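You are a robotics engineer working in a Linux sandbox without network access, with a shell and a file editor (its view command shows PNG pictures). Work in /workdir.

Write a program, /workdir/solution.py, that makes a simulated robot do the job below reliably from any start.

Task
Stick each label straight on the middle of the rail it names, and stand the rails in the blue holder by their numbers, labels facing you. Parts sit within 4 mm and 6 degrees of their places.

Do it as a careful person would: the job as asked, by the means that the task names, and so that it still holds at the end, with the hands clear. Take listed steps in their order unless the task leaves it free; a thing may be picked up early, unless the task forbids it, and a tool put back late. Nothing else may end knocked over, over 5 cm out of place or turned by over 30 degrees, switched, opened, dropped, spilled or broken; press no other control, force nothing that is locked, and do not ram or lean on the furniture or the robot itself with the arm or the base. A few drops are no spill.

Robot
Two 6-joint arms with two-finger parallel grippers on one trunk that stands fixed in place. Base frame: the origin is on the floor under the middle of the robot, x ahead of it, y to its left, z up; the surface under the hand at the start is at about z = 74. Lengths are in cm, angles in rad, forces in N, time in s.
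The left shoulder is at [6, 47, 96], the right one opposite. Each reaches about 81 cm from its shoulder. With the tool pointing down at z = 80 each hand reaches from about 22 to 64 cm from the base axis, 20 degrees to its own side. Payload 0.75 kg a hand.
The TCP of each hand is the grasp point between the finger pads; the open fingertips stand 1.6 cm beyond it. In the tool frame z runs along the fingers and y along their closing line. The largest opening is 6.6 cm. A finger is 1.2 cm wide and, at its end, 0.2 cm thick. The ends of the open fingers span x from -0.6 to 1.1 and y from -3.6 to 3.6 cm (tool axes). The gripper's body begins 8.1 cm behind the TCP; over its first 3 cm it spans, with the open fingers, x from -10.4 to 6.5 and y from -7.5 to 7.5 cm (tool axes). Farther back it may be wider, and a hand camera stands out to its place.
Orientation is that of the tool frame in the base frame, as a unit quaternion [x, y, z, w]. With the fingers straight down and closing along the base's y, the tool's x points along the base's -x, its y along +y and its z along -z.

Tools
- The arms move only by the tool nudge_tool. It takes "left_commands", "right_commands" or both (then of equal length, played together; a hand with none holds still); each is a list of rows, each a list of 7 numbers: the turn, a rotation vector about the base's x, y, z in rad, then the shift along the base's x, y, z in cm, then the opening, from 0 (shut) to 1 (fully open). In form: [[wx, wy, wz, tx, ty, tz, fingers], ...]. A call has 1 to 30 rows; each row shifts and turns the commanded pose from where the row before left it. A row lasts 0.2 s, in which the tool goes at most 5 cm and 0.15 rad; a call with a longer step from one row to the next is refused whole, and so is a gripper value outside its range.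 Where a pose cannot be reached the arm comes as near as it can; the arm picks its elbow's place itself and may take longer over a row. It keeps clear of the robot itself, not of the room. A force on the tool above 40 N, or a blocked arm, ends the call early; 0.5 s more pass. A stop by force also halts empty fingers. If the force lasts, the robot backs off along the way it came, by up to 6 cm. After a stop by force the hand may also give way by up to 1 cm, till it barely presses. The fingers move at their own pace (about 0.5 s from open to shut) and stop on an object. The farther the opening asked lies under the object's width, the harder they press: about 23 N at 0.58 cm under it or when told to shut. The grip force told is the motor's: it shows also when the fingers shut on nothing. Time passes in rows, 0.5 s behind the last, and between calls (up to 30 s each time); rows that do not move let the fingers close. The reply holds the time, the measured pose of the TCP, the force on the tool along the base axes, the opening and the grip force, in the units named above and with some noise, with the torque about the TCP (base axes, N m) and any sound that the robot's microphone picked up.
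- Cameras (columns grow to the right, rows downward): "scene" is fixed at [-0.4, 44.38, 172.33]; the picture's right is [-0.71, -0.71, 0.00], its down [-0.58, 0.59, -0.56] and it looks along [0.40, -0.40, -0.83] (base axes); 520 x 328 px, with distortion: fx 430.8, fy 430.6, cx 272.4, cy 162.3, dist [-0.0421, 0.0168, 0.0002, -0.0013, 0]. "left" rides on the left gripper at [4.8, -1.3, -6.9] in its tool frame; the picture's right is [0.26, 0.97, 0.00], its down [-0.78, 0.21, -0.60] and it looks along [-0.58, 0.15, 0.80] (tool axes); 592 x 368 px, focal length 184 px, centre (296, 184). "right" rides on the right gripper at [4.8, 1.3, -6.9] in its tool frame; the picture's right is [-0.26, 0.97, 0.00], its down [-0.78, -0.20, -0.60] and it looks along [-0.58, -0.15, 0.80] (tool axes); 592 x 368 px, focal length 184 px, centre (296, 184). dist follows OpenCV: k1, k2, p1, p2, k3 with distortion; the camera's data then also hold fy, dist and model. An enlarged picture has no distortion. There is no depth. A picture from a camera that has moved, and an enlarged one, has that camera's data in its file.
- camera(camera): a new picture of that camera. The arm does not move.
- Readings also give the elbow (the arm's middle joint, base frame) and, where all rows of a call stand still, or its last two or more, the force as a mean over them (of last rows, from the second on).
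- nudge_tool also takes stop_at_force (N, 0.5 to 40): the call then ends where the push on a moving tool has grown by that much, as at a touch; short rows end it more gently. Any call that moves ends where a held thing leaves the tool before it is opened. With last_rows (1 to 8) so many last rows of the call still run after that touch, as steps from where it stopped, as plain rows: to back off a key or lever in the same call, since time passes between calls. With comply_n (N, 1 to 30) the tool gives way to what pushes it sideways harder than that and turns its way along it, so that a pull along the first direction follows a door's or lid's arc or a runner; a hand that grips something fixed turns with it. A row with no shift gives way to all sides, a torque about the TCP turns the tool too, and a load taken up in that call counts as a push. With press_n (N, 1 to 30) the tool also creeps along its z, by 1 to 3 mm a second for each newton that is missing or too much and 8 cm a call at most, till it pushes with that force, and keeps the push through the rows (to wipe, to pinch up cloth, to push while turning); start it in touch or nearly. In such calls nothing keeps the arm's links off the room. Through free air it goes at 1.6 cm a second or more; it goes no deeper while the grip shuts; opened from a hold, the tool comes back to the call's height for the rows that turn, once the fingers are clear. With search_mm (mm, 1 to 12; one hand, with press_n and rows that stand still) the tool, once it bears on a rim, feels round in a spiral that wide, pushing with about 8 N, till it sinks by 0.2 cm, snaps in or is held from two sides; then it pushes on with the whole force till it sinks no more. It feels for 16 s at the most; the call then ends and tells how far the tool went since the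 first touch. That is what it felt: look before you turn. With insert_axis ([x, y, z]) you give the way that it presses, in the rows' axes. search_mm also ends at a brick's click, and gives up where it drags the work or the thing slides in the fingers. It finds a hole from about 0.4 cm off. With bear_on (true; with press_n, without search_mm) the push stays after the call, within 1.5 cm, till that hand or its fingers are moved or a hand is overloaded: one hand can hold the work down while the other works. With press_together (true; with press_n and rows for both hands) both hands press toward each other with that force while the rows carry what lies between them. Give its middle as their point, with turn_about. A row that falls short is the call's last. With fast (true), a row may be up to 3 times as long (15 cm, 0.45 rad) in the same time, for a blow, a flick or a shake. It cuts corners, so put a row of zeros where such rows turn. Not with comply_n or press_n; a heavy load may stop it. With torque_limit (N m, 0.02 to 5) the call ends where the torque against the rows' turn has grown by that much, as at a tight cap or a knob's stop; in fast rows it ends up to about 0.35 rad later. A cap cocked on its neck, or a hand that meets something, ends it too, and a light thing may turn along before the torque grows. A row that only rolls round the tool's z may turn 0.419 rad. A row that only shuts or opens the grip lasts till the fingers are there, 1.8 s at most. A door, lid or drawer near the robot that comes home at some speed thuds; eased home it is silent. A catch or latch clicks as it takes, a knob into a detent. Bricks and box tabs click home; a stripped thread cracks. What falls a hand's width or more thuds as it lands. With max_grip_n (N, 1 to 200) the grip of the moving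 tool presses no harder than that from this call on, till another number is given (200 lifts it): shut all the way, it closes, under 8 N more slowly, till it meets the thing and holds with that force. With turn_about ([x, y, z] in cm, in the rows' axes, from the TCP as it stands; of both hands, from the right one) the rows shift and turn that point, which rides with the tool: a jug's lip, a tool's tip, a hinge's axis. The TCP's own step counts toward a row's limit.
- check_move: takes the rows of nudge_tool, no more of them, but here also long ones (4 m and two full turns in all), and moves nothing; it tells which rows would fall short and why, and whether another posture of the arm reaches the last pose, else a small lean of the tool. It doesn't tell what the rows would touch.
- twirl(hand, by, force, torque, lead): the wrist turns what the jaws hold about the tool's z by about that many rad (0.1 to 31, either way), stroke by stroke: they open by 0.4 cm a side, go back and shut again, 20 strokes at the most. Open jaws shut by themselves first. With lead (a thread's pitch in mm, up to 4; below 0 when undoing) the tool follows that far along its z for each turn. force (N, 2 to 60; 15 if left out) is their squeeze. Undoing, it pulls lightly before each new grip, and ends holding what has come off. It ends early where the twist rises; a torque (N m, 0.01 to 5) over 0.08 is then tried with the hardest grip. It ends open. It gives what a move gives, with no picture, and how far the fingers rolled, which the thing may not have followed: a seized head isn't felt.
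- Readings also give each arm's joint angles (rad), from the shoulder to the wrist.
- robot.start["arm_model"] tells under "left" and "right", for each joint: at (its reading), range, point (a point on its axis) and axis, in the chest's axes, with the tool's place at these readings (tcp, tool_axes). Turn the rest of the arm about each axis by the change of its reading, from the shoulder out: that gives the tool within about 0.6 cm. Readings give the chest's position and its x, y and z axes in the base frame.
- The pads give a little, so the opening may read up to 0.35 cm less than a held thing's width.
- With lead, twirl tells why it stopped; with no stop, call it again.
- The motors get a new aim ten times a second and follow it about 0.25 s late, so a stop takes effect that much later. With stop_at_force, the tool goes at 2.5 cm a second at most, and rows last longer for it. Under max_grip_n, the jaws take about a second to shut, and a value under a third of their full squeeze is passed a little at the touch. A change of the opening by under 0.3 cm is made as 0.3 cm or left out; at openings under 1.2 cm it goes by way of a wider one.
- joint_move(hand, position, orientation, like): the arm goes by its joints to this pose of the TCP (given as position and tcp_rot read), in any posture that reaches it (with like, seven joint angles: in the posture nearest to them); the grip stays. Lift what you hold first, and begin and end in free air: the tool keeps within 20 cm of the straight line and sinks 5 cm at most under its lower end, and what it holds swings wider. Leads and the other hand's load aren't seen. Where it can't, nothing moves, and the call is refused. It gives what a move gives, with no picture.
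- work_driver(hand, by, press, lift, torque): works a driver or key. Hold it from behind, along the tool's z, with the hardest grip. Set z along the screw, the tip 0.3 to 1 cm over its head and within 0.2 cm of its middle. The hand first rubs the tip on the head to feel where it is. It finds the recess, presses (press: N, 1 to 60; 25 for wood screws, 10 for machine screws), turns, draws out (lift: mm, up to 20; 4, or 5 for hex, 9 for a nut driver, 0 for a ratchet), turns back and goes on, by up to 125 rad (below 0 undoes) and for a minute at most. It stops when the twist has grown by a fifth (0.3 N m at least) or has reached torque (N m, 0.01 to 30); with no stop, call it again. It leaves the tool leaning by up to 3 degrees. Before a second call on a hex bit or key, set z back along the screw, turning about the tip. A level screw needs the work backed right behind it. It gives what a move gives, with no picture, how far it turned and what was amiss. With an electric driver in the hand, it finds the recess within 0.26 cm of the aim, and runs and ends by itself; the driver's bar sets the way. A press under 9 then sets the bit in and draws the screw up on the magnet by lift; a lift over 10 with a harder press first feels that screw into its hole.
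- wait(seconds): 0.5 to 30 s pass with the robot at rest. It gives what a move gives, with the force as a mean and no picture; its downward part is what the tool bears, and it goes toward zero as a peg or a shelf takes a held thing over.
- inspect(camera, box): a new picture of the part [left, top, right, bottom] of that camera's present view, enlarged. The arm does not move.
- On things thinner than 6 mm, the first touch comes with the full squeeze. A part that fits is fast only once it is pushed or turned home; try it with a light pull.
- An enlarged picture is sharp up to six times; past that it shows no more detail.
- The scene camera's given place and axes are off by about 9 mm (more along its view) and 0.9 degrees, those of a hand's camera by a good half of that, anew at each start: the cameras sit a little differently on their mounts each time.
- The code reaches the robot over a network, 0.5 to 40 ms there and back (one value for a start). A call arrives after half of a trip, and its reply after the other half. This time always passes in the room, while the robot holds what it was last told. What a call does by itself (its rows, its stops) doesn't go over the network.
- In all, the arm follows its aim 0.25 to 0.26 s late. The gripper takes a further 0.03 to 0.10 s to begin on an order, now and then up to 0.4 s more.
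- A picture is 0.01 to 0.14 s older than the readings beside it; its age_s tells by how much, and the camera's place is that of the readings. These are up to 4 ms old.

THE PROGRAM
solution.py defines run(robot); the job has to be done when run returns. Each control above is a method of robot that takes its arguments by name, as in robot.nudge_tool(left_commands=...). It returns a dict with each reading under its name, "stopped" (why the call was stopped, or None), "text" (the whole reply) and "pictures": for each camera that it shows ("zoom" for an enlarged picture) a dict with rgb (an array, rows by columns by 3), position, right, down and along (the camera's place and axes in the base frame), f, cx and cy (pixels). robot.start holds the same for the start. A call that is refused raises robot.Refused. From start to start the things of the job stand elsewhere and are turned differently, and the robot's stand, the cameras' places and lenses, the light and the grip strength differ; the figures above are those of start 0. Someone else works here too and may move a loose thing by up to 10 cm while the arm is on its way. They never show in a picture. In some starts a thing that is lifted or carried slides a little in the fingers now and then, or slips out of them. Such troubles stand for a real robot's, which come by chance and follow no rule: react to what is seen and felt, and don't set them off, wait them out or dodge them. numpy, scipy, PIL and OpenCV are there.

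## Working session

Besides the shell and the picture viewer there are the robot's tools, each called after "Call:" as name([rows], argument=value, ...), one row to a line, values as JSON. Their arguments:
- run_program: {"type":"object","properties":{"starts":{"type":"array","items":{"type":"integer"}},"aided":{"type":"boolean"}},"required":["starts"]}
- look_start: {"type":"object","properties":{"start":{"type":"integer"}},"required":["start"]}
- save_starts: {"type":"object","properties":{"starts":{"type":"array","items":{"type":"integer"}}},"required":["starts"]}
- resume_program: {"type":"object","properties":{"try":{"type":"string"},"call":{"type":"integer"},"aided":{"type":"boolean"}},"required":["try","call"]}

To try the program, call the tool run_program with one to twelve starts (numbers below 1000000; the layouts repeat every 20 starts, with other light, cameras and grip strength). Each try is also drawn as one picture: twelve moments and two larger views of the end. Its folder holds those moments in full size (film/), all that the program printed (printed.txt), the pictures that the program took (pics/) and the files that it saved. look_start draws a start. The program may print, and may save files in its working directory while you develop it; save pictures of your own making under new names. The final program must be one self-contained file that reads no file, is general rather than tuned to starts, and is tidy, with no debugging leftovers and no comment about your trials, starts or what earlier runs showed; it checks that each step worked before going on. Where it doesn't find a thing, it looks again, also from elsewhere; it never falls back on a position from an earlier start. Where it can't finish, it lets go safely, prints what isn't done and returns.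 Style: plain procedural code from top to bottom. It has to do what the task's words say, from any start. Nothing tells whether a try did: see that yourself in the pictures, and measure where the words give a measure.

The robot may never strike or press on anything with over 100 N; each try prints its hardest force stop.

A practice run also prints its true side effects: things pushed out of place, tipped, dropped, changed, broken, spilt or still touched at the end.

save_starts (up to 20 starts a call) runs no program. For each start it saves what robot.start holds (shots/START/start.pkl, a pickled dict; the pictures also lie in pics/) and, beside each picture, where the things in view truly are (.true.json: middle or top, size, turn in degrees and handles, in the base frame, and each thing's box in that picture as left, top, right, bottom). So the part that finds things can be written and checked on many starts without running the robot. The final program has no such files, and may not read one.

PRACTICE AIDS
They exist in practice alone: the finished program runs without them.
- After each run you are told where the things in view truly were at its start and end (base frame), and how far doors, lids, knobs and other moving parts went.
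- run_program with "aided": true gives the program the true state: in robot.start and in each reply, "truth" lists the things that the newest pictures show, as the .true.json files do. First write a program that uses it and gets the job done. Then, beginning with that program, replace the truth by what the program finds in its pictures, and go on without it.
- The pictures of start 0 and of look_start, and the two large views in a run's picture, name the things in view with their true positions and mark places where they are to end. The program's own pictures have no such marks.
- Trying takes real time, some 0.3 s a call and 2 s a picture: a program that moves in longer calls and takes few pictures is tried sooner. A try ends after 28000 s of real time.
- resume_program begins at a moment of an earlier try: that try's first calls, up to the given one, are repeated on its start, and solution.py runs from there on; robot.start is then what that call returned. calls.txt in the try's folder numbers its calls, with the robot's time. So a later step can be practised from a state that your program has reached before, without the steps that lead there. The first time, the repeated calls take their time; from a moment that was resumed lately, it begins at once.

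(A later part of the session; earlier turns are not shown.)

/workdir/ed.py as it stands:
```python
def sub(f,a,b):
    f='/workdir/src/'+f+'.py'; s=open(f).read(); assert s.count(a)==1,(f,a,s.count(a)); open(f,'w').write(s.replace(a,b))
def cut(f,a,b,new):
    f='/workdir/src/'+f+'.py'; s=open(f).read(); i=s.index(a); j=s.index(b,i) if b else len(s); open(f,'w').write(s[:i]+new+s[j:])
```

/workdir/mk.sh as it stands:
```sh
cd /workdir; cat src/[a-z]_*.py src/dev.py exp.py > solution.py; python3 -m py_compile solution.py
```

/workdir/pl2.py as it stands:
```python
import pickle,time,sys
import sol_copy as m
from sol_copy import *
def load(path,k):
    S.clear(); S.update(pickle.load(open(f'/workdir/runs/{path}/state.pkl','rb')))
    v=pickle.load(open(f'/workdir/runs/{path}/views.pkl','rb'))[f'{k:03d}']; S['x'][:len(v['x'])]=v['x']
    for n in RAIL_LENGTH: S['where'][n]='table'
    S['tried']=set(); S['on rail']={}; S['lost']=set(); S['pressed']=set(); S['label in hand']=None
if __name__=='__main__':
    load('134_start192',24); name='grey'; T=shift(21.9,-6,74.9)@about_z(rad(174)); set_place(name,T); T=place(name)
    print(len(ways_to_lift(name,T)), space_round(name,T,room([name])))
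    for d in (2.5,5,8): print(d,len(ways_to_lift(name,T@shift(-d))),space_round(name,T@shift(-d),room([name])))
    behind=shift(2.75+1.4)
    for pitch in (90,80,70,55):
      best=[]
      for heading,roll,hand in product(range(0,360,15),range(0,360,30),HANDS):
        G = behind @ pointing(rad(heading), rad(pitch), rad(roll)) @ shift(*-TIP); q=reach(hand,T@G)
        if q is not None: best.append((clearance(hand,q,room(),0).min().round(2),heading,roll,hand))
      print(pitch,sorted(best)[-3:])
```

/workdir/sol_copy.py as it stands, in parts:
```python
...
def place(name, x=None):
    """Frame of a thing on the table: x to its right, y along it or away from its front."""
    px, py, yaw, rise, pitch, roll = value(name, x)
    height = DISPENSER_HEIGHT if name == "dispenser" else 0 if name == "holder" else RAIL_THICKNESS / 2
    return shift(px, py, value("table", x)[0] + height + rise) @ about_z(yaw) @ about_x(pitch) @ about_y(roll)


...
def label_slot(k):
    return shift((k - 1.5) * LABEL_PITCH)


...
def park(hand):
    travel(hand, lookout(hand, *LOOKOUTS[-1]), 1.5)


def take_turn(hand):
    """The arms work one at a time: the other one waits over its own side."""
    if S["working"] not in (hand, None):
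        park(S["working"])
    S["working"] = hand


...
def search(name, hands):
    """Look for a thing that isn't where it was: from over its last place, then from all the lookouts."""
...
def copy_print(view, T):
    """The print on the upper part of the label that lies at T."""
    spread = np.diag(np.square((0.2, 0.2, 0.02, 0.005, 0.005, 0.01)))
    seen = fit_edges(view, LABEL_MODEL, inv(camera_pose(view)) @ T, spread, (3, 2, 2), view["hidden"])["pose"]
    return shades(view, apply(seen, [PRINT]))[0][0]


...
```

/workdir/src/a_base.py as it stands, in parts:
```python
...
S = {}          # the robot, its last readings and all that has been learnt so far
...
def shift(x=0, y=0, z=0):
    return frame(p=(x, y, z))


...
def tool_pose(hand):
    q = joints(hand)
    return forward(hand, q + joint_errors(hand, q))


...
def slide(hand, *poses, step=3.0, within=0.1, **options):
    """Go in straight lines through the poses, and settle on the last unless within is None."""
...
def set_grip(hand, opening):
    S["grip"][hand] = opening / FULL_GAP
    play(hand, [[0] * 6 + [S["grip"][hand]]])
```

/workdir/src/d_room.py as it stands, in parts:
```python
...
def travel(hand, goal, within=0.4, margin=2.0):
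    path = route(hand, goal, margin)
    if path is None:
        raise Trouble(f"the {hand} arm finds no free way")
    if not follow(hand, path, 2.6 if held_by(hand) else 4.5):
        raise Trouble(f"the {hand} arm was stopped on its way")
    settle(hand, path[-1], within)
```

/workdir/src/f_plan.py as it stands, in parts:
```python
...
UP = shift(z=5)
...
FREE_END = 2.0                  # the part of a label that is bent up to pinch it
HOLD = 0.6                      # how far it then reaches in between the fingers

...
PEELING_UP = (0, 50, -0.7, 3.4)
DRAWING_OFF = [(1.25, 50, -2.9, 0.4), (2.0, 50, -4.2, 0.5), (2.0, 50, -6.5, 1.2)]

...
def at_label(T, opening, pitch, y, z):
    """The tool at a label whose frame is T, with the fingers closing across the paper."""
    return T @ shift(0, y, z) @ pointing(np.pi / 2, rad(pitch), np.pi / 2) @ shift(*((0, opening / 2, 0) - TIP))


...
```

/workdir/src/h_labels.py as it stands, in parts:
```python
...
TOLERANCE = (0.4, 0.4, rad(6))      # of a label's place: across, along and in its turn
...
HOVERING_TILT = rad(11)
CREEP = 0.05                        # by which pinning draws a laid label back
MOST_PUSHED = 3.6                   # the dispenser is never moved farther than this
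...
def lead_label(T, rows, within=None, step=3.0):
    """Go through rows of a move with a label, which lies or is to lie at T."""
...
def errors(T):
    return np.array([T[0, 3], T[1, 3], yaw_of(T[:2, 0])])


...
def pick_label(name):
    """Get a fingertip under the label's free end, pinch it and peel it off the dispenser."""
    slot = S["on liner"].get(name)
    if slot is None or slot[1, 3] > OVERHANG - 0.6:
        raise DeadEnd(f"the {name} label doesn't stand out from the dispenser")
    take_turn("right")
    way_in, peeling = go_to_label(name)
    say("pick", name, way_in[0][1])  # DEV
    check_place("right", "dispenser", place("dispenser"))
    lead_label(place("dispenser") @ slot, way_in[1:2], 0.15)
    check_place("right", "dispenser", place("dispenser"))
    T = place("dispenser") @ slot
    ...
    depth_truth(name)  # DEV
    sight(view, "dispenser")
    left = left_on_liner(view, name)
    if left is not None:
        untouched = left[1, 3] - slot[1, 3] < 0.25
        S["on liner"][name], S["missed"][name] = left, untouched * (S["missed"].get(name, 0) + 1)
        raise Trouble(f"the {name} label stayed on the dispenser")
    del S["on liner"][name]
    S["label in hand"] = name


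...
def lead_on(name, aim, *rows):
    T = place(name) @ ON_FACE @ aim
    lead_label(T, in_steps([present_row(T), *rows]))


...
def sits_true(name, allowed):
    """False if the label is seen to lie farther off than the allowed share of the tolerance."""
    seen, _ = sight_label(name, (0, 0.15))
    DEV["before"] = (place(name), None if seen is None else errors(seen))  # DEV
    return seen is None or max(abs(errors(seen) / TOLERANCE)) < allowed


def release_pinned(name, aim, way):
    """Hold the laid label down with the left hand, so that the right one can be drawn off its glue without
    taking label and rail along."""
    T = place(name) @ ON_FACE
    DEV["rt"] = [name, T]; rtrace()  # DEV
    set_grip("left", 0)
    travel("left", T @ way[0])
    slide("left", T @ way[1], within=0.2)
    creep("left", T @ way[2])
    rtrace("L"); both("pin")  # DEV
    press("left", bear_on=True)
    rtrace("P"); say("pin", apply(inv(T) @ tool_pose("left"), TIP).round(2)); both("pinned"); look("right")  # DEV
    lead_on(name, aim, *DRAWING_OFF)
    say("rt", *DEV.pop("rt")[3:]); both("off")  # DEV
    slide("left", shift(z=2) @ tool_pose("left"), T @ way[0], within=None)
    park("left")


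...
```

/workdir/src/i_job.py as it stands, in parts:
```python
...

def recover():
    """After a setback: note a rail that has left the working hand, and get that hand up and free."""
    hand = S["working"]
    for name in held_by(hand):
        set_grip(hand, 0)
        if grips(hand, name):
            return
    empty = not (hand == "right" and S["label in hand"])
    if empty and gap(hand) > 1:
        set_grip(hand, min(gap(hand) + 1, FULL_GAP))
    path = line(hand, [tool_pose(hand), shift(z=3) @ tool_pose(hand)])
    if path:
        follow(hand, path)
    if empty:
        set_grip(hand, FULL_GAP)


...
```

View /workdir/o.png

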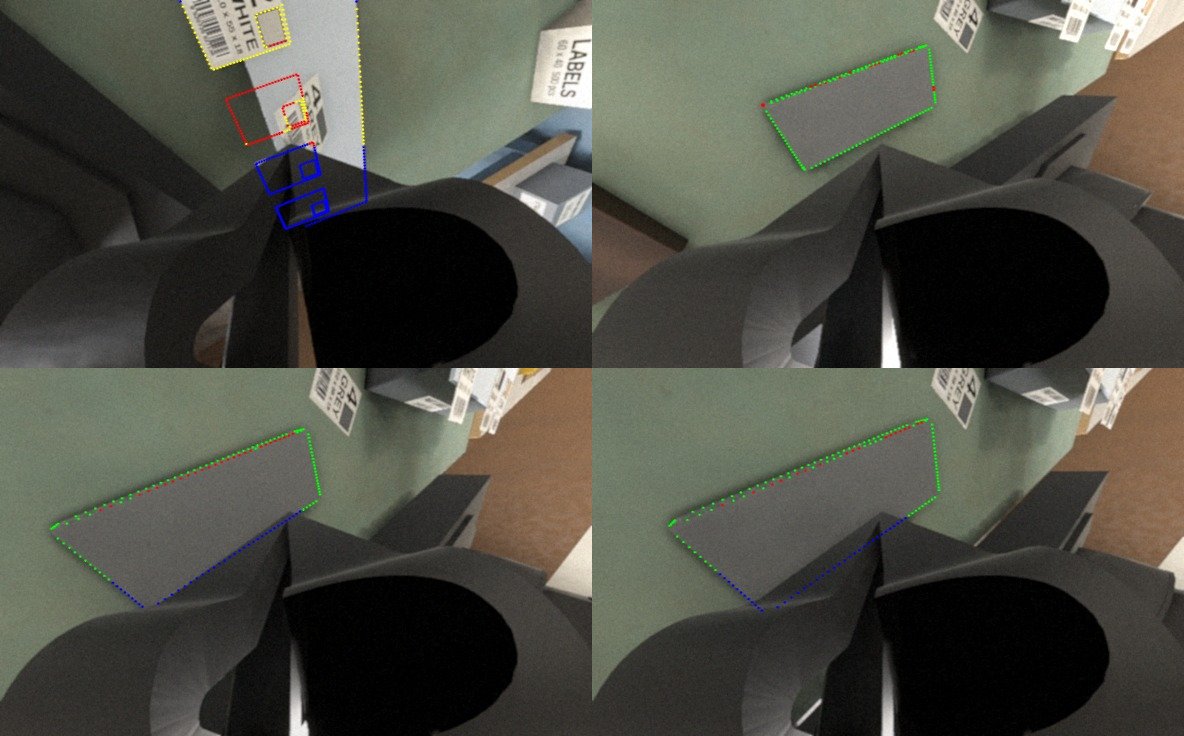

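```bash
cd /workdir && cat > e2.py <<'E'
from ed import *
sub('f_plan','HOLD = 0.6 ','HOLD = 0.9 ')
sub('h_labels','CREEP = 0.05 ','CREEP = 0.12 ')
sub('h_labels','''max(abs(errors(seen) / TOLERANCE)) < allowed''','''max(abs(errors(shift(y=-CREEP) @ seen) / TOLERANCE)) < allowed''')
sub('h_labels','OVERHANG - 0.6','OVERHANG - 0.3')
sub('h_labels','''    lead_on(name, aim, *DRAWING_OFF)
''','''    lead_label(T @ aim, DRAWING_OFF, step=0.4)
''')
sub('f_plan','''[(1.25, 50, -2.9, 0.4), (2.0, 50, -4.2, 0.5),''','''[(0.8, 50, -2.4, 0.8), (1.25, 50, -2.9, 0.5), (2.0, 50, -4.2, 0.6),''')
sub('h_labels','''    S["label in hand"] = name
''','''    S["label in hand"], S["way off liner"] = name, [at_label(T, *row) for row in peeling]


def give_back_label():
    """Leave the held label where it came from."""
    take_turn("right")
    travel("right", S["way off liner"][-1])
    slide("right", *S["way off liner"][::-1], within=None)
    set_grip("right", 3)
    S["label in hand"] = None
    slide("right", UP @ tool_pose("right"), within=None)
''')
sub('i_job','''            recover()
        park(hand)
''','''            recover()
        if hand == "right" and S["label in hand"]:
            give_back_label()
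        park(hand)
''')
E
python3 e2.py; bash mk.sh
```

```text
(no output)
```

Call:
run_program(starts=[261,266,267,269,270,271,272,274,275,277,278,279], aided=true)

```text
start 261: the program ran to its end; ended at 1248 s after 1108 calls; force stops 0; side effects: none; picture: runs/178_start261/film.png
truly, at the start (base frame, cm): walnut rail middle [38.5, -2.7, 74.9], turned -75.0 degrees; walnut rail label middle [25.1, -53.8, 81.6], turned -116.0 degrees; white rail middle [42.3, 23.5, 74.9], turned 79.0 degrees; white rail label middle [30.2, -43.0, 81.6], turned -116.0 degrees; oak rail middle [32.8, 8.7, 74.9], turned -95.0 degrees; oak rail label middle [22.5, -59.2, 81.6], turned -116.0 degrees; grey rail middle [26.2, -26.7, 74.9], turned -3.0 degrees; grey rail label middle [27.6, -48.4, 81.6], turned -116.0 degrees; labelling leaflet middle [67.6, -30.3, 87.3], turned -98.0 degrees; part label dispenser middle [30.1, -52.9, 77.7], turned -116.0 degrees
truly, at the end (base frame, cm): walnut rail middle [42.1, -12.3, 86.8], turned 90.0 degrees; walnut rail label middle [41.1, -12.2, 86.9], turned -90.0 degrees; white rail middle [42.0, -19.5, 85.3], turned 90.0 degrees; white rail label middle [41.1, -19.5, 85.5], turned -90.0 degrees; oak rail middle [42.0, -26.7, 83.8], turned -90.0 degrees; oak rail label middle [41.0, -26.7, 83.8], turned -90.0 degrees; grey rail middle [41.9, -33.9, 82.3], turned 90.0 degrees; grey rail label middle [41.0, -33.8, 82.3], turned -90.0 degrees; part label dispenser middle [33.6, -54.5, 77.7], turned -124.0 degrees

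start 266: the program ran to its end; ended at 1099 s after 972 calls; force stops 0; side effects: none; picture: runs/178_start266/film.png
truly, at the start (base frame, cm): walnut rail middle [36.2, 4.8, 74.9], turned -90.0 degrees; walnut rail label middle [29.6, -52.8, 81.6], turned -85.0 degrees; white rail middle [36.4, 28.5, 74.9], turned -61.0 degrees; white rail label middle [28.5, -40.8, 81.6], turned -85.0 degrees; oak rail middle [37.9, 14.4, 74.9], turned -82.0 degrees; oak rail label middle [30.2, -58.8, 81.6], turned -85.0 degrees; grey rail middle [29.2, -8.7, 74.9], turned -91.0 degrees; grey rail label middle [29.1, -46.8, 81.6], turned -85.0 degrees; labelling leaflet middle [64.7, -21.1, 87.3], turned -89.0 degrees; part label dispenser middle [33.5, -49.4, 77.7], turned -85.0 degrees
truly, at the end (base frame, cm): walnut rail middle [42.0, -7.1, 86.8], turned -90.0 degrees; walnut rail label middle [41.1, -7.2, 86.9], turned -90.0 degrees; white rail middle [41.9, -14.5, 85.3], turned 90.0 degrees; white rail label middle [41.0, -14.3, 85.3], turned -90.0 degrees; oak rail middle [42.0, -21.7, 83.8], turned -91.0 degrees; oak rail label middle [41.0, -21.6, 83.7], turned -91.0 degrees; grey rail middle [42.0, -28.9, 82.3], turned -90.0 degrees; grey rail label middle [41.1, -29.0, 82.3], turned -90.0 degrees; part label dispenser middle [33.5, -49.4, 77.7], turned -85.0 degrees

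start 267: the program ran to its end; ended at 947 s after 705 calls; force stops 1, the hardest at 59 N; side effects: none; picture: runs/178_start267/film.png
truly, at the start (base frame, cm): walnut rail middle [42.7, -1.4, 74.9], turned -82.0 degrees; walnut rail label middle [47.3, -62.8, 81.6], turned -87.0 degrees; white rail middle [39.6, 23.9, 74.9], turned 5.0 degrees; white rail label middle [46.7, -50.8, 81.6], turned -87.0 degrees; oak rail middle [43.0, 7.5, 74.9], turned -90.0 degrees; oak rail label middle [47.6, -68.8, 81.6], turned -87.0 degrees; grey rail middle [32.5, -22.0, 74.9], turned 27.0 degrees; grey rail label middle [47.0, -56.8, 81.6], turned -87.0 degrees; labelling leaflet middle [76.0, -23.7, 87.3], turned -75.0 degrees
truly, at the end (base frame, cm): walnut rail middle [42.6, -0.8, 74.9], turned -85.0 degrees; walnut rail label middle [47.2, -62.8, 81.5], turned -87.0 degrees; white rail middle [52.0, -19.5, 85.3], turned 90.0 degrees; white rail label middle [51.1, -19.4, 85.5], turned -90.0 degrees; oak rail middle [30.0, -21.2, 74.9], turned 15.0 degrees; oak rail label middle [36.5, 2.4, 75.2], turned 95.0 degrees; grey rail middle [39.2, -6.6, 74.9], turned -85.0 degrees; grey rail label middle [39.0, -6.7, 75.8], turned 94.0 degrees; part label dispenser middle [51.2, -59.6, 77.7], turned -87.0 degrees
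Not done: the label was not seen true on the middle of the grey rail.
Not done: the grey rail is not in the holder.
Not done: the oak rail has no label.
Not done: the oak rail is not in the holder.
Not done: the walnut rail has no label.
Not done: the walnut rail is not in the holder.

start 269: the program ran to its end; ended at 1251 s after 1073 calls; force stops 0; side effects: none; picture: runs/178_start269/film.png
truly, at the start (base frame, cm): walnut rail middle [35.6, -5.7, 74.9], turned -87.0 degrees; walnut rail label middle [26.9, -59.0, 81.6], turned -107.0 degrees; white rail middle [47.4, 16.5, 74.9], turned 110.0 degrees; white rail label middle [30.4, -47.5, 81.6], turned -107.0 degrees; oak rail middle [31.7, 4.2, 74.9], turned -79.0 degrees; oak rail label middle [25.1, -64.7, 81.6], turned -107.0 degrees; grey rail middle [27.6, -31.6, 74.9], turned -37.0 degrees; grey rail label middle [28.6, -53.3, 81.6], turned -107.0 degrees; labelling leaflet middle [69.0, -22.5, 87.3], turned -94.0 degrees; part label dispenser middle [31.7, -57.3, 77.7], turned -107.0 degrees
truly, at the end (base frame, cm): walnut rail middle [42.0, -17.3, 86.8], turned -90.0 degrees; walnut rail label middle [41.1, -17.1, 86.8], turned -90.0 degrees; white rail middle [42.0, -24.5, 85.3], turned 90.0 degrees; white rail label middle [41.1, -24.4, 85.7], turned -90.0 degrees; oak rail middle [41.9, -31.7, 83.8], turned -90.0 degrees; oak rail label middle [41.0, -31.6, 83.9], turned -90.0 degrees; grey rail middle [41.9, -38.8, 82.3], turned -90.0 degrees; grey rail label middle [41.0, -38.8, 82.4], turned -90.0 degrees; part label dispenser middle [31.5, -57.2, 77.7], turned -106.0 degrees

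start 270: the program ran to its end; ended at 1119 s after 937 calls; force stops 0; side effects: none; picture: runs/178_start270/film.png
truly, at the start (base frame, cm): walnut rail middle [33.3, 7.4, 74.9], turned -88.0 degrees; walnut rail label middle [29.7, -48.0, 81.6], turned -103.0 degrees; white rail middle [43.6, 34.0, 74.9], turned 35.0 degrees; white rail label middle [32.5, -36.3, 81.6], turned -103.0 degrees; oak rail middle [25.0, 15.9, 74.9], turned -90.0 degrees; oak rail label middle [28.4, -53.8, 81.6], turned -103.0 degrees; grey rail middle [27.4, -16.7, 74.9], turned 104.0 degrees; grey rail label middle [31.1, -42.2, 81.6], turned -103.0 degrees; labelling leaflet middle [63.3, -12.8, 87.3], turned -102.0 degrees; part label dispenser middle [34.5, -46.0, 77.7], turned -103.0 degrees
truly, at the end (base frame, cm): walnut rail middle [42.0, -2.1, 86.8], turned -90.0 degrees; walnut rail label middle [41.0, -2.1, 86.8], turned -90.0 degrees; white rail middle [42.1, -9.3, 85.3], turned 90.0 degrees; white rail label middle [41.1, -9.3, 85.2], turned -90.0 degrees; oak rail middle [41.9, -16.5, 83.8], turned -90.0 degrees; oak rail label middle [41.0, -16.4, 83.9], turned -90.0 degrees; grey rail middle [42.0, -23.8, 82.3], turned 90.0 degrees; grey rail label middle [41.1, -23.7, 82.3], turned -90.0 degrees; part label dispenser middle [34.3, -46.0, 77.7], turned -104.0 degrees

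start 271: the program ran to its end; ended at 1204 s after 1062 calls; force stops 1, the hardest at 52 N; side effects: none; picture: runs/178_start271/film.png
truly, at the start (base frame, cm): walnut rail middle [32.2, -9.0, 74.9], turned -81.0 degrees; walnut rail label middle [31.0, -59.3, 81.6], turned -56.0 degrees; white rail middle [43.7, 18.5, 74.9], turned -44.0 degrees; white rail label middle [24.3, -49.3, 81.6], turned -56.0 degrees; oak rail middle [34.2, 1.4, 74.9], turned -100.0 degrees; oak rail label middle [34.3, -64.3, 81.6], turned -56.0 degrees; grey rail middle [27.2, -31.7, 74.9], turned -27.0 degrees; grey rail label middle [27.7, -54.3, 81.6], turned -56.0 degrees; part label dispenser middle [32.8, -54.5, 77.7], turned -56.0 degrees; labelling leaflet middle [69.2, -27.3, 87.3], turned -87.0 degrees
truly, at the end (base frame, cm): walnut rail middle [41.9, -17.3, 86.8], turned -90.0 degrees; walnut rail label middle [41.0, -17.3, 86.8], turned -90.0 degrees; white rail middle [42.0, -24.5, 85.3], turned -90.0 degrees; white rail label middle [41.1, -24.4, 85.4], turned -90.0 degrees; oak rail middle [42.0, -31.6, 83.8], turned -90.0 degrees; oak rail label middle [41.1, -31.6, 83.8], turned -90.0 degrees; grey rail middle [42.0, -38.7, 82.3], turned -90.0 degrees; grey rail label middle [41.1, -38.9, 82.3], turned -90.0 degrees; part label dispenser middle [36.0, -52.2, 77.7], turned -67.0 degrees

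start 272: the program ran to its end; ended at 1185 s after 991 calls; force stops 0; side effects: none; picture: runs/178_start272/film.png
truly, at the start (base frame, cm): walnut rail middle [32.8, 8.7, 74.9], turned -90.0 degrees; walnut rail label middle [45.3, -49.6, 81.6], turned -104.0 degrees; white rail middle [32.9, 30.7, 74.9], turned -104.0 degrees; white rail label middle [48.3, -38.0, 81.6], turned -104.0 degrees; oak rail middle [40.4, 16.8, 74.9], turned -93.0 degrees; oak rail label middle [43.8, -55.4, 81.6], turned -104.0 degrees; grey rail middle [26.6, -9.0, 74.9], turned 176.0 degrees; grey rail label middle [46.8, -43.8, 81.6], turned -104.0 degrees; labelling leaflet middle [70.6, -9.1, 87.3], turned -107.0 degrees
truly, at the end (base frame, cm): walnut rail middle [47.1, -2.1, 86.8], turned -90.0 degrees; walnut rail label middle [46.2, -2.2, 86.9], turned -90.0 degrees; white rail middle [47.1, -9.5, 85.3], turned -90.0 degrees; white rail label middle [46.2, -9.4, 85.3], turned -90.0 degrees; oak rail middle [47.0, -16.7, 83.8], turned -90.0 degrees; oak rail label middle [46.1, -16.8, 83.9], turned -90.0 degrees; grey rail middle [47.0, -23.8, 82.3], turned 90.0 degrees; grey rail label middle [46.1, -23.8, 82.2], turned -90.0 degrees; part label dispenser middle [50.0, -47.7, 77.7], turned -104.0 degrees

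start 274: the program ran to its end; ended at 1005 s after 885 calls; force stops 0; side effects: none; picture: runs/178_start274/film.png
truly, at the start (base frame, cm): walnut rail middle [44.1, 8.3, 74.9], turned -80.0 degrees; walnut rail label middle [39.3, -44.9, 81.6], turned -71.0 degrees; white rail middle [42.2, 33.6, 74.9], turned -24.0 degrees; white rail label middle [35.5, -33.5, 81.6], turned -71.0 degrees; oak rail middle [43.0, 17.5, 74.9], turned -90.0 degrees; oak rail label middle [41.3, -50.6, 81.6], turned -71.0 degrees; grey rail middle [39.6, -8.6, 74.9], turned -134.0 degrees; grey rail label middle [37.4, -39.2, 81.6], turned -71.0 degrees; part label dispenser middle [42.3, -40.7, 77.7], turned -71.0 degrees
truly, at the end (base frame, cm): walnut rail middle [52.0, -2.1, 86.8], turned -90.0 degrees; walnut rail label middle [51.1, -2.1, 86.9], turned -90.0 degrees; white rail middle [51.9, -9.3, 85.3], turned -90.0 degrees; white rail label middle [51.0, -9.2, 85.5], turned -90.0 degrees; oak rail middle [51.9, -16.7, 83.8], turned -90.0 degrees; oak rail label middle [51.0, -16.6, 83.8], turned -90.0 degrees; grey rail middle [52.0, -23.8, 82.3], turned 90.0 degrees; grey rail label middle [51.1, -23.8, 82.4], turned -90.0 degrees; part label dispenser middle [42.3, -40.7, 77.7], turned -71.0 degrees

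start 275: the program ran to its end; ended at 1064 s after 910 calls; force stops 0; side effects: none; picture: runs/178_start275/film.png
truly, at the start (base frame, cm): walnut rail middle [38.2, 10.9, 74.9], turned -69.0 degrees; walnut rail label middle [53.5, -46.1, 81.6], turned -85.0 degrees; white rail middle [52.8, 35.5, 74.9], turned -64.0 degrees; white rail label middle [52.4, -34.1, 81.6], turned -85.0 degrees; oak rail middle [46.0, 22.5, 74.9], turned -88.0 degrees; oak rail label middle [54.0, -52.0, 81.6], turned -85.0 degrees; grey rail middle [35.9, -14.4, 74.9], turned 74.0 degrees; grey rail label middle [52.9, -40.1, 81.6], turned -85.0 degrees; part label dispenser middle [57.3, -42.7, 77.7], turned -85.0 degrees; spare band roll middle [40.0, -98.5, 75.1], turned -90.0 degrees
truly, at the end (base frame, cm): walnut rail middle [52.0, 2.9, 86.8], turned -90.0 degrees; walnut rail label middle [51.1, 2.9, 86.8], turned -90.0 degrees; white rail middle [51.9, -4.5, 85.3], turned -90.0 degrees; white rail label middle [51.0, -4.4, 85.3], turned -90.0 degrees; oak rail middle [52.0, -11.5, 83.8], turned 90.0 degrees; oak rail label middle [51.0, -11.4, 83.6], turned -90.0 degrees; grey rail middle [52.0, -18.9, 82.3], turned 90.0 degrees; grey rail label middle [51.1, -18.8, 82.4], turned -90.0 degrees; part label dispenser middle [57.3, -42.7, 77.7], turned -85.0 degrees

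start 277: the program ran to its end; ended at 1159 s after 966 calls; force stops 0; side effects: none; picture: runs/178_start277/film.png
truly, at the start (base frame, cm): walnut rail middle [44.0, -0.3, 74.9], turned -93.0 degrees; walnut rail label middle [43.3, -61.5, 81.6], turned -107.0 degrees; white rail middle [48.3, 25.1, 74.9], turned 67.0 degrees; white rail label middle [46.9, -50.1, 81.6], turned -107.0 degrees; oak rail middle [37.7, 7.9, 74.9], turned -87.0 degrees; oak rail label middle [41.6, -67.3, 81.6], turned -107.0 degrees; grey rail middle [34.4, -21.7, 74.9], turned 1.0 degrees; grey rail label middle [45.1, -55.8, 81.6], turned -107.0 degrees; labelling leaflet middle [68.9, -11.1, 87.3], turned -88.0 degrees
truly, at the end (base frame, cm): walnut rail middle [46.9, -12.1, 86.8], turned -90.0 degrees; walnut rail label middle [46.0, -12.0, 86.9], turned -90.0 degrees; white rail middle [46.9, -19.5, 85.3], turned -90.0 degrees; white rail label middle [46.0, -19.6, 85.4], turned -90.0 degrees; oak rail middle [46.9, -26.7, 83.8], turned -90.0 degrees; oak rail label middle [46.0, -26.6, 83.9], turned -90.0 degrees; grey rail middle [47.0, -33.9, 82.3], turned 90.0 degrees; grey rail label middle [46.1, -33.9, 82.3], turned -90.0 degrees; part label dispenser middle [48.1, -59.9, 77.7], turned -107.0 degrees

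start 278: the program ran to its end; ended at 1077 s after 909 calls; force stops 0; side effects: none; picture: runs/178_start278/film.png
truly, at the start (base frame, cm): walnut rail middle [36.2, -4.8, 74.9], turned 113.0 degrees; walnut rail label middle [43.7, -56.1, 81.6], turned -97.0 degrees; white rail middle [47.0, 19.1, 74.9], turned -73.0 degrees; white rail label middle [45.2, -44.2, 81.6], turned -97.0 degrees; oak rail middle [37.7, 7.7, 74.9], turned -89.0 degrees; oak rail label middle [43.0, -62.0, 81.6], turned -97.0 degrees; grey rail middle [31.3, -24.4, 74.9], turned 103.0 degrees; grey rail label middle [44.5, -50.1, 81.6], turned -97.0 degrees; labelling leaflet middle [71.3, -15.7, 87.3], turned -99.0 degrees; part label dispenser middle [48.2, -53.6, 77.7], turned -97.0 degrees
truly, at the end (base frame, cm): walnut rail middle [47.0, -12.3, 86.8], turned 91.0 degrees; walnut rail label middle [46.0, -12.5, 87.0], turned -89.0 degrees; white rail middle [47.1, -19.5, 85.3], turned -90.0 degrees; white rail label middle [46.2, -19.4, 85.2], turned -90.0 degrees; oak rail middle [47.1, -26.7, 83.8], turned -90.0 degrees; oak rail label middle [46.1, -26.6, 83.9], turned -90.0 degrees; grey rail middle [47.0, -33.9, 82.3], turned 90.0 degrees; grey rail label middle [46.1, -33.9, 82.5], turned -90.0 degrees; part label dispenser middle [48.1, -53.6, 77.7], turned -97.0 degrees

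start 279: the program ran to its end; ended at 899 s after 644 calls; force stops 2, the hardest at 49 N; side effects: lb grey is still touched; lb label grey is still touched; picture: runs/178_start279/film.png
truly, at the start (base frame, cm): walnut rail middle [42.5, -0.7, 74.9], turned -94.0 degrees; walnut rail label middle [37.7, -57.9, 81.6], turned -65.0 degrees; white rail middle [45.5, 21.4, 74.9], turned 103.0 degrees; white rail label middle [32.6, -47.0, 81.6], turned -65.0 degrees; oak rail middle [38.1, 10.3, 74.9], turned -79.0 degrees; oak rail label middle [40.2, -63.3, 81.6], turned -65.0 degrees; grey rail middle [34.2, -15.6, 74.9], turned -130.0 degrees; grey rail label middle [35.1, -52.5, 81.6], turned -65.0 degrees
truly, at the end (base frame, cm): walnut rail middle [43.5, 18.1, 74.9], turned -92.0 degrees; walnut rail label middle [37.6, -57.9, 81.5], turned -65.0 degrees; white rail middle [45.3, 25.3, 74.9], turned 88.0 degrees; white rail label middle [32.6, -47.0, 81.5], turned -65.0 degrees; oak rail middle [52.0, -26.5, 83.8], turned -90.0 degrees; oak rail label middle [51.0, -26.6, 83.9], turned -90.0 degrees; grey rail middle [35.8, 51.1, 104.4], turned 85.0 degrees; grey rail label middle [35.8, 50.3, 104.9], turned 84.0 degrees; part label dispenser middle [40.1, -53.4, 77.7], turned -65.0 degrees
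Not done: the label was not seen true on the middle of the grey rail.
Not done: the grey rail is not in the holder.
Not done: the white rail has no label.
Not done: the white rail is not in the holder.
Not done: the walnut rail has no label.
Not done: the walnut rail is not in the holder.
```

```bash
cd /workdir; python3 sm7.py 178_ | cut -c1-520
```

```text
178_261 ND0 cR |#28gr80 a5 r1 7>-1 =-5,-2,1 cR * cR pushed pushed |#70oa75 a5 r1 14>4 =-1,4,-1 cR cR * cL |#117wh50 a3 r1 28>14 =-1,14,-0 cR * cL |#157wa75 #160 <walnut label stayed on dispenser> |#160wa70 a5 r-1 16>9 =-6,10,1 cR *
178_266 ND0 cR |#28gr75 a5 r1 5>-7 =7,-6,0 cR * cL |#63oa55 loose a4 peel a4 r1 -7>-15 =-9,-16,-2 cR * cL |#107wh75 a5 r1 13>2 =-22,2,-3 cR * cL |#148wa70 a9 peel a9 r0 18>9 =10,8,-2 *
178_267 ND6 cR |#28gr65 a4 #40 <right arm can't reach> #41 <grey rail is not where it was> <STOP row 8 (right hand): 59 N (the re [ 34.8 -12.3  90.7] 6.> #42 <right arm was stopped on its way> cL cR |#52oa55 #64 <oak label is not in fingers> cL cR |#75wh70 a5 #91 <alone> r8 16>10 =-11,10,0 cR * cR #113 <fingers met something at walnut rail> cR #117 <fingers met something at walnut rail> cR #121 <fingers met something at walnut rail> #122 <grey rail is not where it was> #123 <no way to handle grey rail where it lies
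178_269 ND0 cR |#28gr75 a7 r-1 11>6 =1,5,-1 cR cR * cR <left tool> #66 <right arm was stopped with oak rail> cR |#72oa55 a6 r0 8>6 =-9,6,-0 cR * <left tool> #99 <right arm was stopped with oak rail> cR * cL unmeasured <left tool> #119 <white rail is not in fingers> cL |#125wh65 a7 #144 <alone> r-18 29>40 =-10,40,-3 =-10,39,-3 cR * cR |#170wa70 a4 r2 8>1 =-17,-1,-1 cR *
178_270 ND0 cR |#28gr70 a7 r-0 11>2 =-3,3,1 cR * cL |#64oa75 a9 r4 32>9 =-3,8,0 cR * cL |#100wh50 loose a1 r2 -4>-13 =-2,-13,-1 cL * cR |#141wa70 a4 r0 4>-5 =4,-6,-3 cR *
178_271 ND0 cR #24 <grey is not where it was> cR |#29gr55 a7 <STOP row 1 (right hand): 52 N (the re [ 32.8 -23.6  79.7] 5.> r-1 8>-1 =14,-0,-1 cR * cL |#65oa55 a6 r1 27>1 =-6,2,-2 cR * cL pushed pushed |#106wh75 a6 r2 17>12 =-12,12,-1 cL * cR |#148wa55 loose a1 peel a1 r3 24>-3 =2,-4,2 cR *
178_272 ND0 |#23gr60 #26 <grey label stayed on dispenser> |#26gr60 a4 r-2 -3>-8 =-8,-9,-1 cR * cL |#63oa70 loose a3 r1 18>12 =8,11,-0 cR * cL |#99wh65 #102 <white label stayed on dispenser> |#102wh60 a5 r-0 4>-5 =-11,-5,-1 cR * <left tool> #125 <right arm was stopped with white rail> cR * cL |#147wa70 a6 r-1 16>9 =6,9,-0 *
178_274 ND0 |#23gr70 a5 r1 19>11 =-2,12,0 cR * cL |#62oa55 a6 r1 6>-5 =-4,-4,-0 cR * cL |#99wh70 a6 r0 21>14 =-8,14,-0 cR * cL |#141wa55 loose a4 peel a4 r-2 14>5 =6,5,2 *
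178_275 ND0 cR |#28gr65 a5 r-0 15>5 =-8,5,-2 * cL |#58oa60 a3 r-0 -10>-20 =-5,-21,-1 cR * cL |#94wh65 a7 r0 9>0 =-11,1,1 cR * cL |#131wa65 a4 r5 13>1 =-6,1,1 *
178_277 ND0 cR |#28gr65 a5 r1 6>-0 =-2,-2,1 cR * cR |#64oa65 a4 peel a4 r1 17>8 =-14,8,-0 cR * cL |#105wh65 a6 r0 16>8 =31,8,1 cR * cR #138 <walnut is not where it was> cR |#146wa70 a6 r6 13>8 =-14,7,-1 cR *
178_278 ND0 cR |#28gr70 a8 r1 22>18 =-2,19,0 cR * cR |#65oa65 a6 r2 18>10 =-11,10,-1 cR * cL cR |#105wh70 a6 #117 <alone> r-8 32>-13 =-14,-13,-0 * cR |#141wa70 a10 r1 34>22 =13,23,-2 cR *
178_279 ND6 cR |#28gr55 a3 #43 <right arm can't reach> r12 31>3 <STOP row 13 (right hand): 46 N (the r [ 34.  -14.4  82. ] 1.> #45 <fingers met something at label> #46 <grey rail is not where it was> cR #47 <right arm is held back> cR #50 <fingers met something at oak rail> cR |#57oa55 loose a4 #69 <alone> r-2 25>13 =6,13,3 cR * cL #94 <white is not where it was> cL #96 <fingers met something at white rail> cL <STOP row 1 (left hand): 49 N (the rea [45.2 24.7 78.4] 6.58 > #98 <fingers met something at white rail> c
```

```bash
cd /workdir && sed -n '/#39\]/,/#43\]/p' runs/178_start267/log.txt | cut -c1-210 | head -22; echo; grep -A8 "pick oak" runs/178_start267/log.txt | cut -c1-200; echo; grep -B2 -A2 STOP runs/178_start271/log.txt | cut -c1-300; echo; sed -n '/#42\]/,/#48\]/p' runs/178_start279/log.txt | grep -v "match\|reading" | cut -c1-210 | head -22; grep -h "carry\|#29\] check" runs/178_start279/log.txt | head -3
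```

```text
[215s #39] match grey [-0.03  0.26] [-1.1  0. ] 0.92
[215s #39] tip [-0.07 -1.61  1.04] ('rail true-est', [0.09, -0.31], [34.3, -14.7], 'label', [-0.06, 0.53, 1.7])
[235s #39] dab [ 32.63 -14.25  77.14] [-2.3, 7.8, 9.3] gap 0.0 26.1  
[235s #39] pin [-0.1   0.78  0.22]
[239s #40] SETBACK the right arm can't reach
[239s #40]   reading None [0.0, 2.06]
[239s #40]   truth [[34.4, -14.7, 74.9], -74.0, 0]
[248s #41] SETBACK the grey rail is not where it was
[248s #41]   reading None [0.0, 6.44]
[248s #41]   truth [[30.6, -16.4, 74.9], -76.0, 0]
[259s #42] STOP row 8 (right hand): 59 N (the re [ 34.8 -12.3  90.7] 6.61 follow<travel<press_label<advance<work<run
[259s #42] SETBACK the right arm was stopped on its way
[259s #42]   reading stopped in row 8 (right hand): the force on the tool passed its limit at 59 N (the readings are from after the stop) (hand on the other arm); the commanded pose is now the measured one [0.0
[259s #42]   truth [[33.9, -15.0, 74.9], -74.0, 0]
[261s #42] carry oak left [28. 12.]
[287s #43] check oak [ 0.07 -0.05 -0.  ] True

[373s #52] pick oak 55
[373s #53] check dispenser [-0.07  0.05  0.  ] True
[376s #54] check dispenser [ 0.05  0.02 -0.  ] True
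[385s #54] pinch 0.03 30.9 [7.4, -3.1, 1.2]
[385s #54] trace 31,-51|0,0,0 49,-22|0,5,0 58,2|0,7,0 101,24|5,10,10 81,4|3,8,8 59,4|1,8,8 128,84|4,15,1
[386s #55] depth 0.43 [0.19 0.36]
[386s #55] match oak [1.05 1.23] [5.3 0. ] 0.1
[386s #55] match oak [ 0.83 -0.58] [8.9 0. ] 0.12
[386s #55] match oak [0.26 1.37] [15.4  0. ] 0.11

[236s #41] pin [-0.15  0.84 -0.  ]
[242s #42] rt -15,10|r0 4,h19,t9; L-16,10|r0 4,h19,t9; P-15,10|r0 4,h19,t9; -15,8|r-4 5,h19,t0; -16,7|r-4 3,h16,t0; -27,4|r-4 -0,h7,t0; -56,8|r-4 -0,h1,t0;
[252s #42] STOP row 1 (right hand): 52 N (the re [ 32.8 -23.6  79.7] 5.79 set_grip<press_label<advance<work<run<run
[255s #44] match grey [ 0.17 -0.01] [-0.6  0. ] 0.96
[255s #44] tip [-0.08 -3.1   4.52] ('rail true-est', [0.14, -0.13], [28.5, -21.1], 'label', [0.14, -0.03, 0.9])

[213s #42] tip [-0.01 -1.86  1.16] ('rail true-est', [-0.01, 0.4], [33.7, -15.1], 'label', [0.08, 0.29, 1.7])
[232s #42] dab [ 32.87 -14.3   77.23] [-2.7, 9.1, 8.0] gap 0.0 18.2  
[232s #42] pin [-0.07  0.58  0.17]
[236s #43] SETBACK the right arm can't reach
[236s #43]   truth [[33.7, -15.1, 74.9], 105.0, 0]
[246s #45] tip [ 0.41 -4.92  5.72] ('rail true-est', [0.08, 0.27], [32.8, -15.8], 'label', [0.1, -0.03, 0.9])
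[246s #45] RELEASE grey [-0.5  1.2] [ 0.07  0.31 -0.03] [ 0.01  0.03 -0.01] 0.1
[252s #45] STOP row 13 (right hand): 46 N (the r [ 34.  -14.4  82. ] 1.63 follow<slide<lead_label<press_label<advance<work
[252s #45] SETBACK the fingers met something at the label
[252s #45]   truth [[32.8, -15.8, 74.9], 105.0, 1]
[259s #46] SETBACK the grey rail is not where it was
[259s #46]   truth [[31.8, -16.4, 75.1], 102.0, 4]
[262s #46] carry oak right [ 36. -27.]
[276s #47] check oak [ 0.17  0.04 -0.  ] True
[278s #47] SETBACK the right arm is held back
[278s #47]   truth [[38.1, 10.3, 74.9], -79.0, 0]
[280s #47] carry oak right [ 36. -27.]
[288s #48] check oak [0.02 0.15 0.  ] True
[119s #23] carry grey right [ 34. -15.]
[168s #29] check dispenser [ 0.12 -0.18 -0.  ] True
[262s #46] carry oak right [ 36. -27.]
```

```bash
cd /workdir && sed -n '/#56\]/,/#64\]/p' runs/178_start267/log.txt | cut -c1-150 | head -12; cat > m4.py <<'E'
import cv2,numpy as np,sys
d=f'runs/{sys.argv[1]}/'
ims=[cv2.resize(cv2.imread(d+f'{int(k):03d}.jpg'),(592,368))[20:300,60:540] for k in sys.argv[2:]]
cv2.imwrite('o.png',np.vstack([np.hstack(ims[i:i+2]) for i in range(0,len(ims),2)]))
E
python3 m4.py 178_start267 55 56 57 58
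```

```text
[398s #56] check oak [ 0.05 -0.12 -0.  ] True
[401s #57] check oak [-0.05 -0.02 -0.  ] True
[404s #58] match oak [-0.19  0.33] [ 0.8 30.4] 0.58
[404s #58] tip [-0.08 -0.95  3.29] ('rail true-est', [0.06, -0.26], [36.5, -23.7], 'label', [-0.18, 0.88, 2.8])
[406s #59] match oak [-0.46  1.4 ] [ 1.3 25.8] 0.37
[406s #59] tip [-0.01 -1.2   3.  ] ('rail true-est', [0.06, -0.27], [36.5, -23.7], 'label', [-0.11, 0.75, 2.7])
[409s #60] match oak [-0.21  0.43] [ 0.3 22.4] 0.63
[409s #60] tip [-0.06 -1.06  2.63] ('rail true-est', [0.05, -0.27], [36.5, -23.7], 'label', [-0.18, 0.88, 2.5])
[411s #61] match oak [-0.06  0.34] [1.  9.4] 0.65
[411s #61] tip [ 0.05 -1.45  2.26] ('rail true-est', [0.05, -0.27], [36.5, -23.7], 'label', [-0.04, 0.63, 2.3])
[413s #62] match oak [0.01 0.17] [-3.   9.1] 0.63
[413s #62] tip [ 0.07 -1.54  1.91] ('rail true-est', [0.04, -0.26], [36.5, -23.7], 'label', [0.03, 0.51, 2.1])
```

View /workdir/o.png

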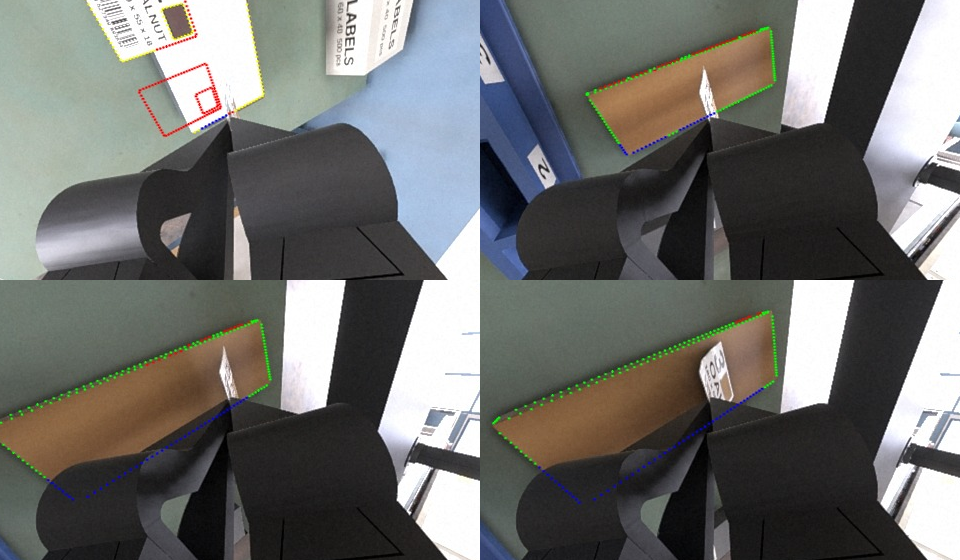

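```bash
cd /workdir && cp solution.py sol_copy.py; head -c 400 runs/178_start267/log.txt; echo; cat > v11.py <<'E'
from pl2 import *
import re
m.say=lambda *a:None
def views_of(d):
    k=int(re.search(r'#(\d+)',open(f'runs/{d}/log.txt').readline())[1]); load(d,k)
    V=pickle.load(open(f'runs/{d}/views.pkl','rb'))
    for v in V.values(): v['light']=cv2.GaussianBlur(v['rgb'].astype(np.float32),(0,0),.7)+12
    return k,V
if __name__=='__main__':
  k,V=views_of(sys.argv[1]); rows=[]
  for s in range(4):
    T=place('dispenser')@label_slot(s); r=[]
    for j in range(21,k+1):
        v=V[f'{j:03d}']; p=copy_print(v,T).reshape(-1,38)[::-1]; r.append(cv2.resize(np.exp(p),None,fx=4,fy=4))
    rows.append(np.hstack(r))
  a=np.vstack(rows).clip(0,255).astype(np.uint8); a=np.dstack([a]*3)
  b=cv2.resize(V[f'{k:03d}']['rgb'][...,::-1],None,fx=len(a)/368,fy=len(a)/368)
  cv2.imwrite('o.png',np.hstack([a,b]))
E
python3 v11.py 178_start267
```

```text
[119s #23] [[0.6, 1.2, 0.1, 1.1], [0.1, 2.6, 1.4, 1.4], [1.9, 2.8, 3.3, 0.4], [2.6, 0.2, 2.5, 1.9]] [[-0.2, -0.5, -0.6, -0.1], [0.3, 0.2, -0.3, -1.6], [-2.3, -1.1, -0.6, -0.1], [-0.5, -0.8, -1.3, -0.4]] {'white': 2, 'grey': 4, 'walnut': 1, 'oak': 3}
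[119s #23] carry grey right [ 34. -15.]
[135s #24] check grey [ 0.18  0.2  -0.  ] True
[137s #25] check grey [ 0.03 -0.    0.  ] True
[144s #25] shut 
```

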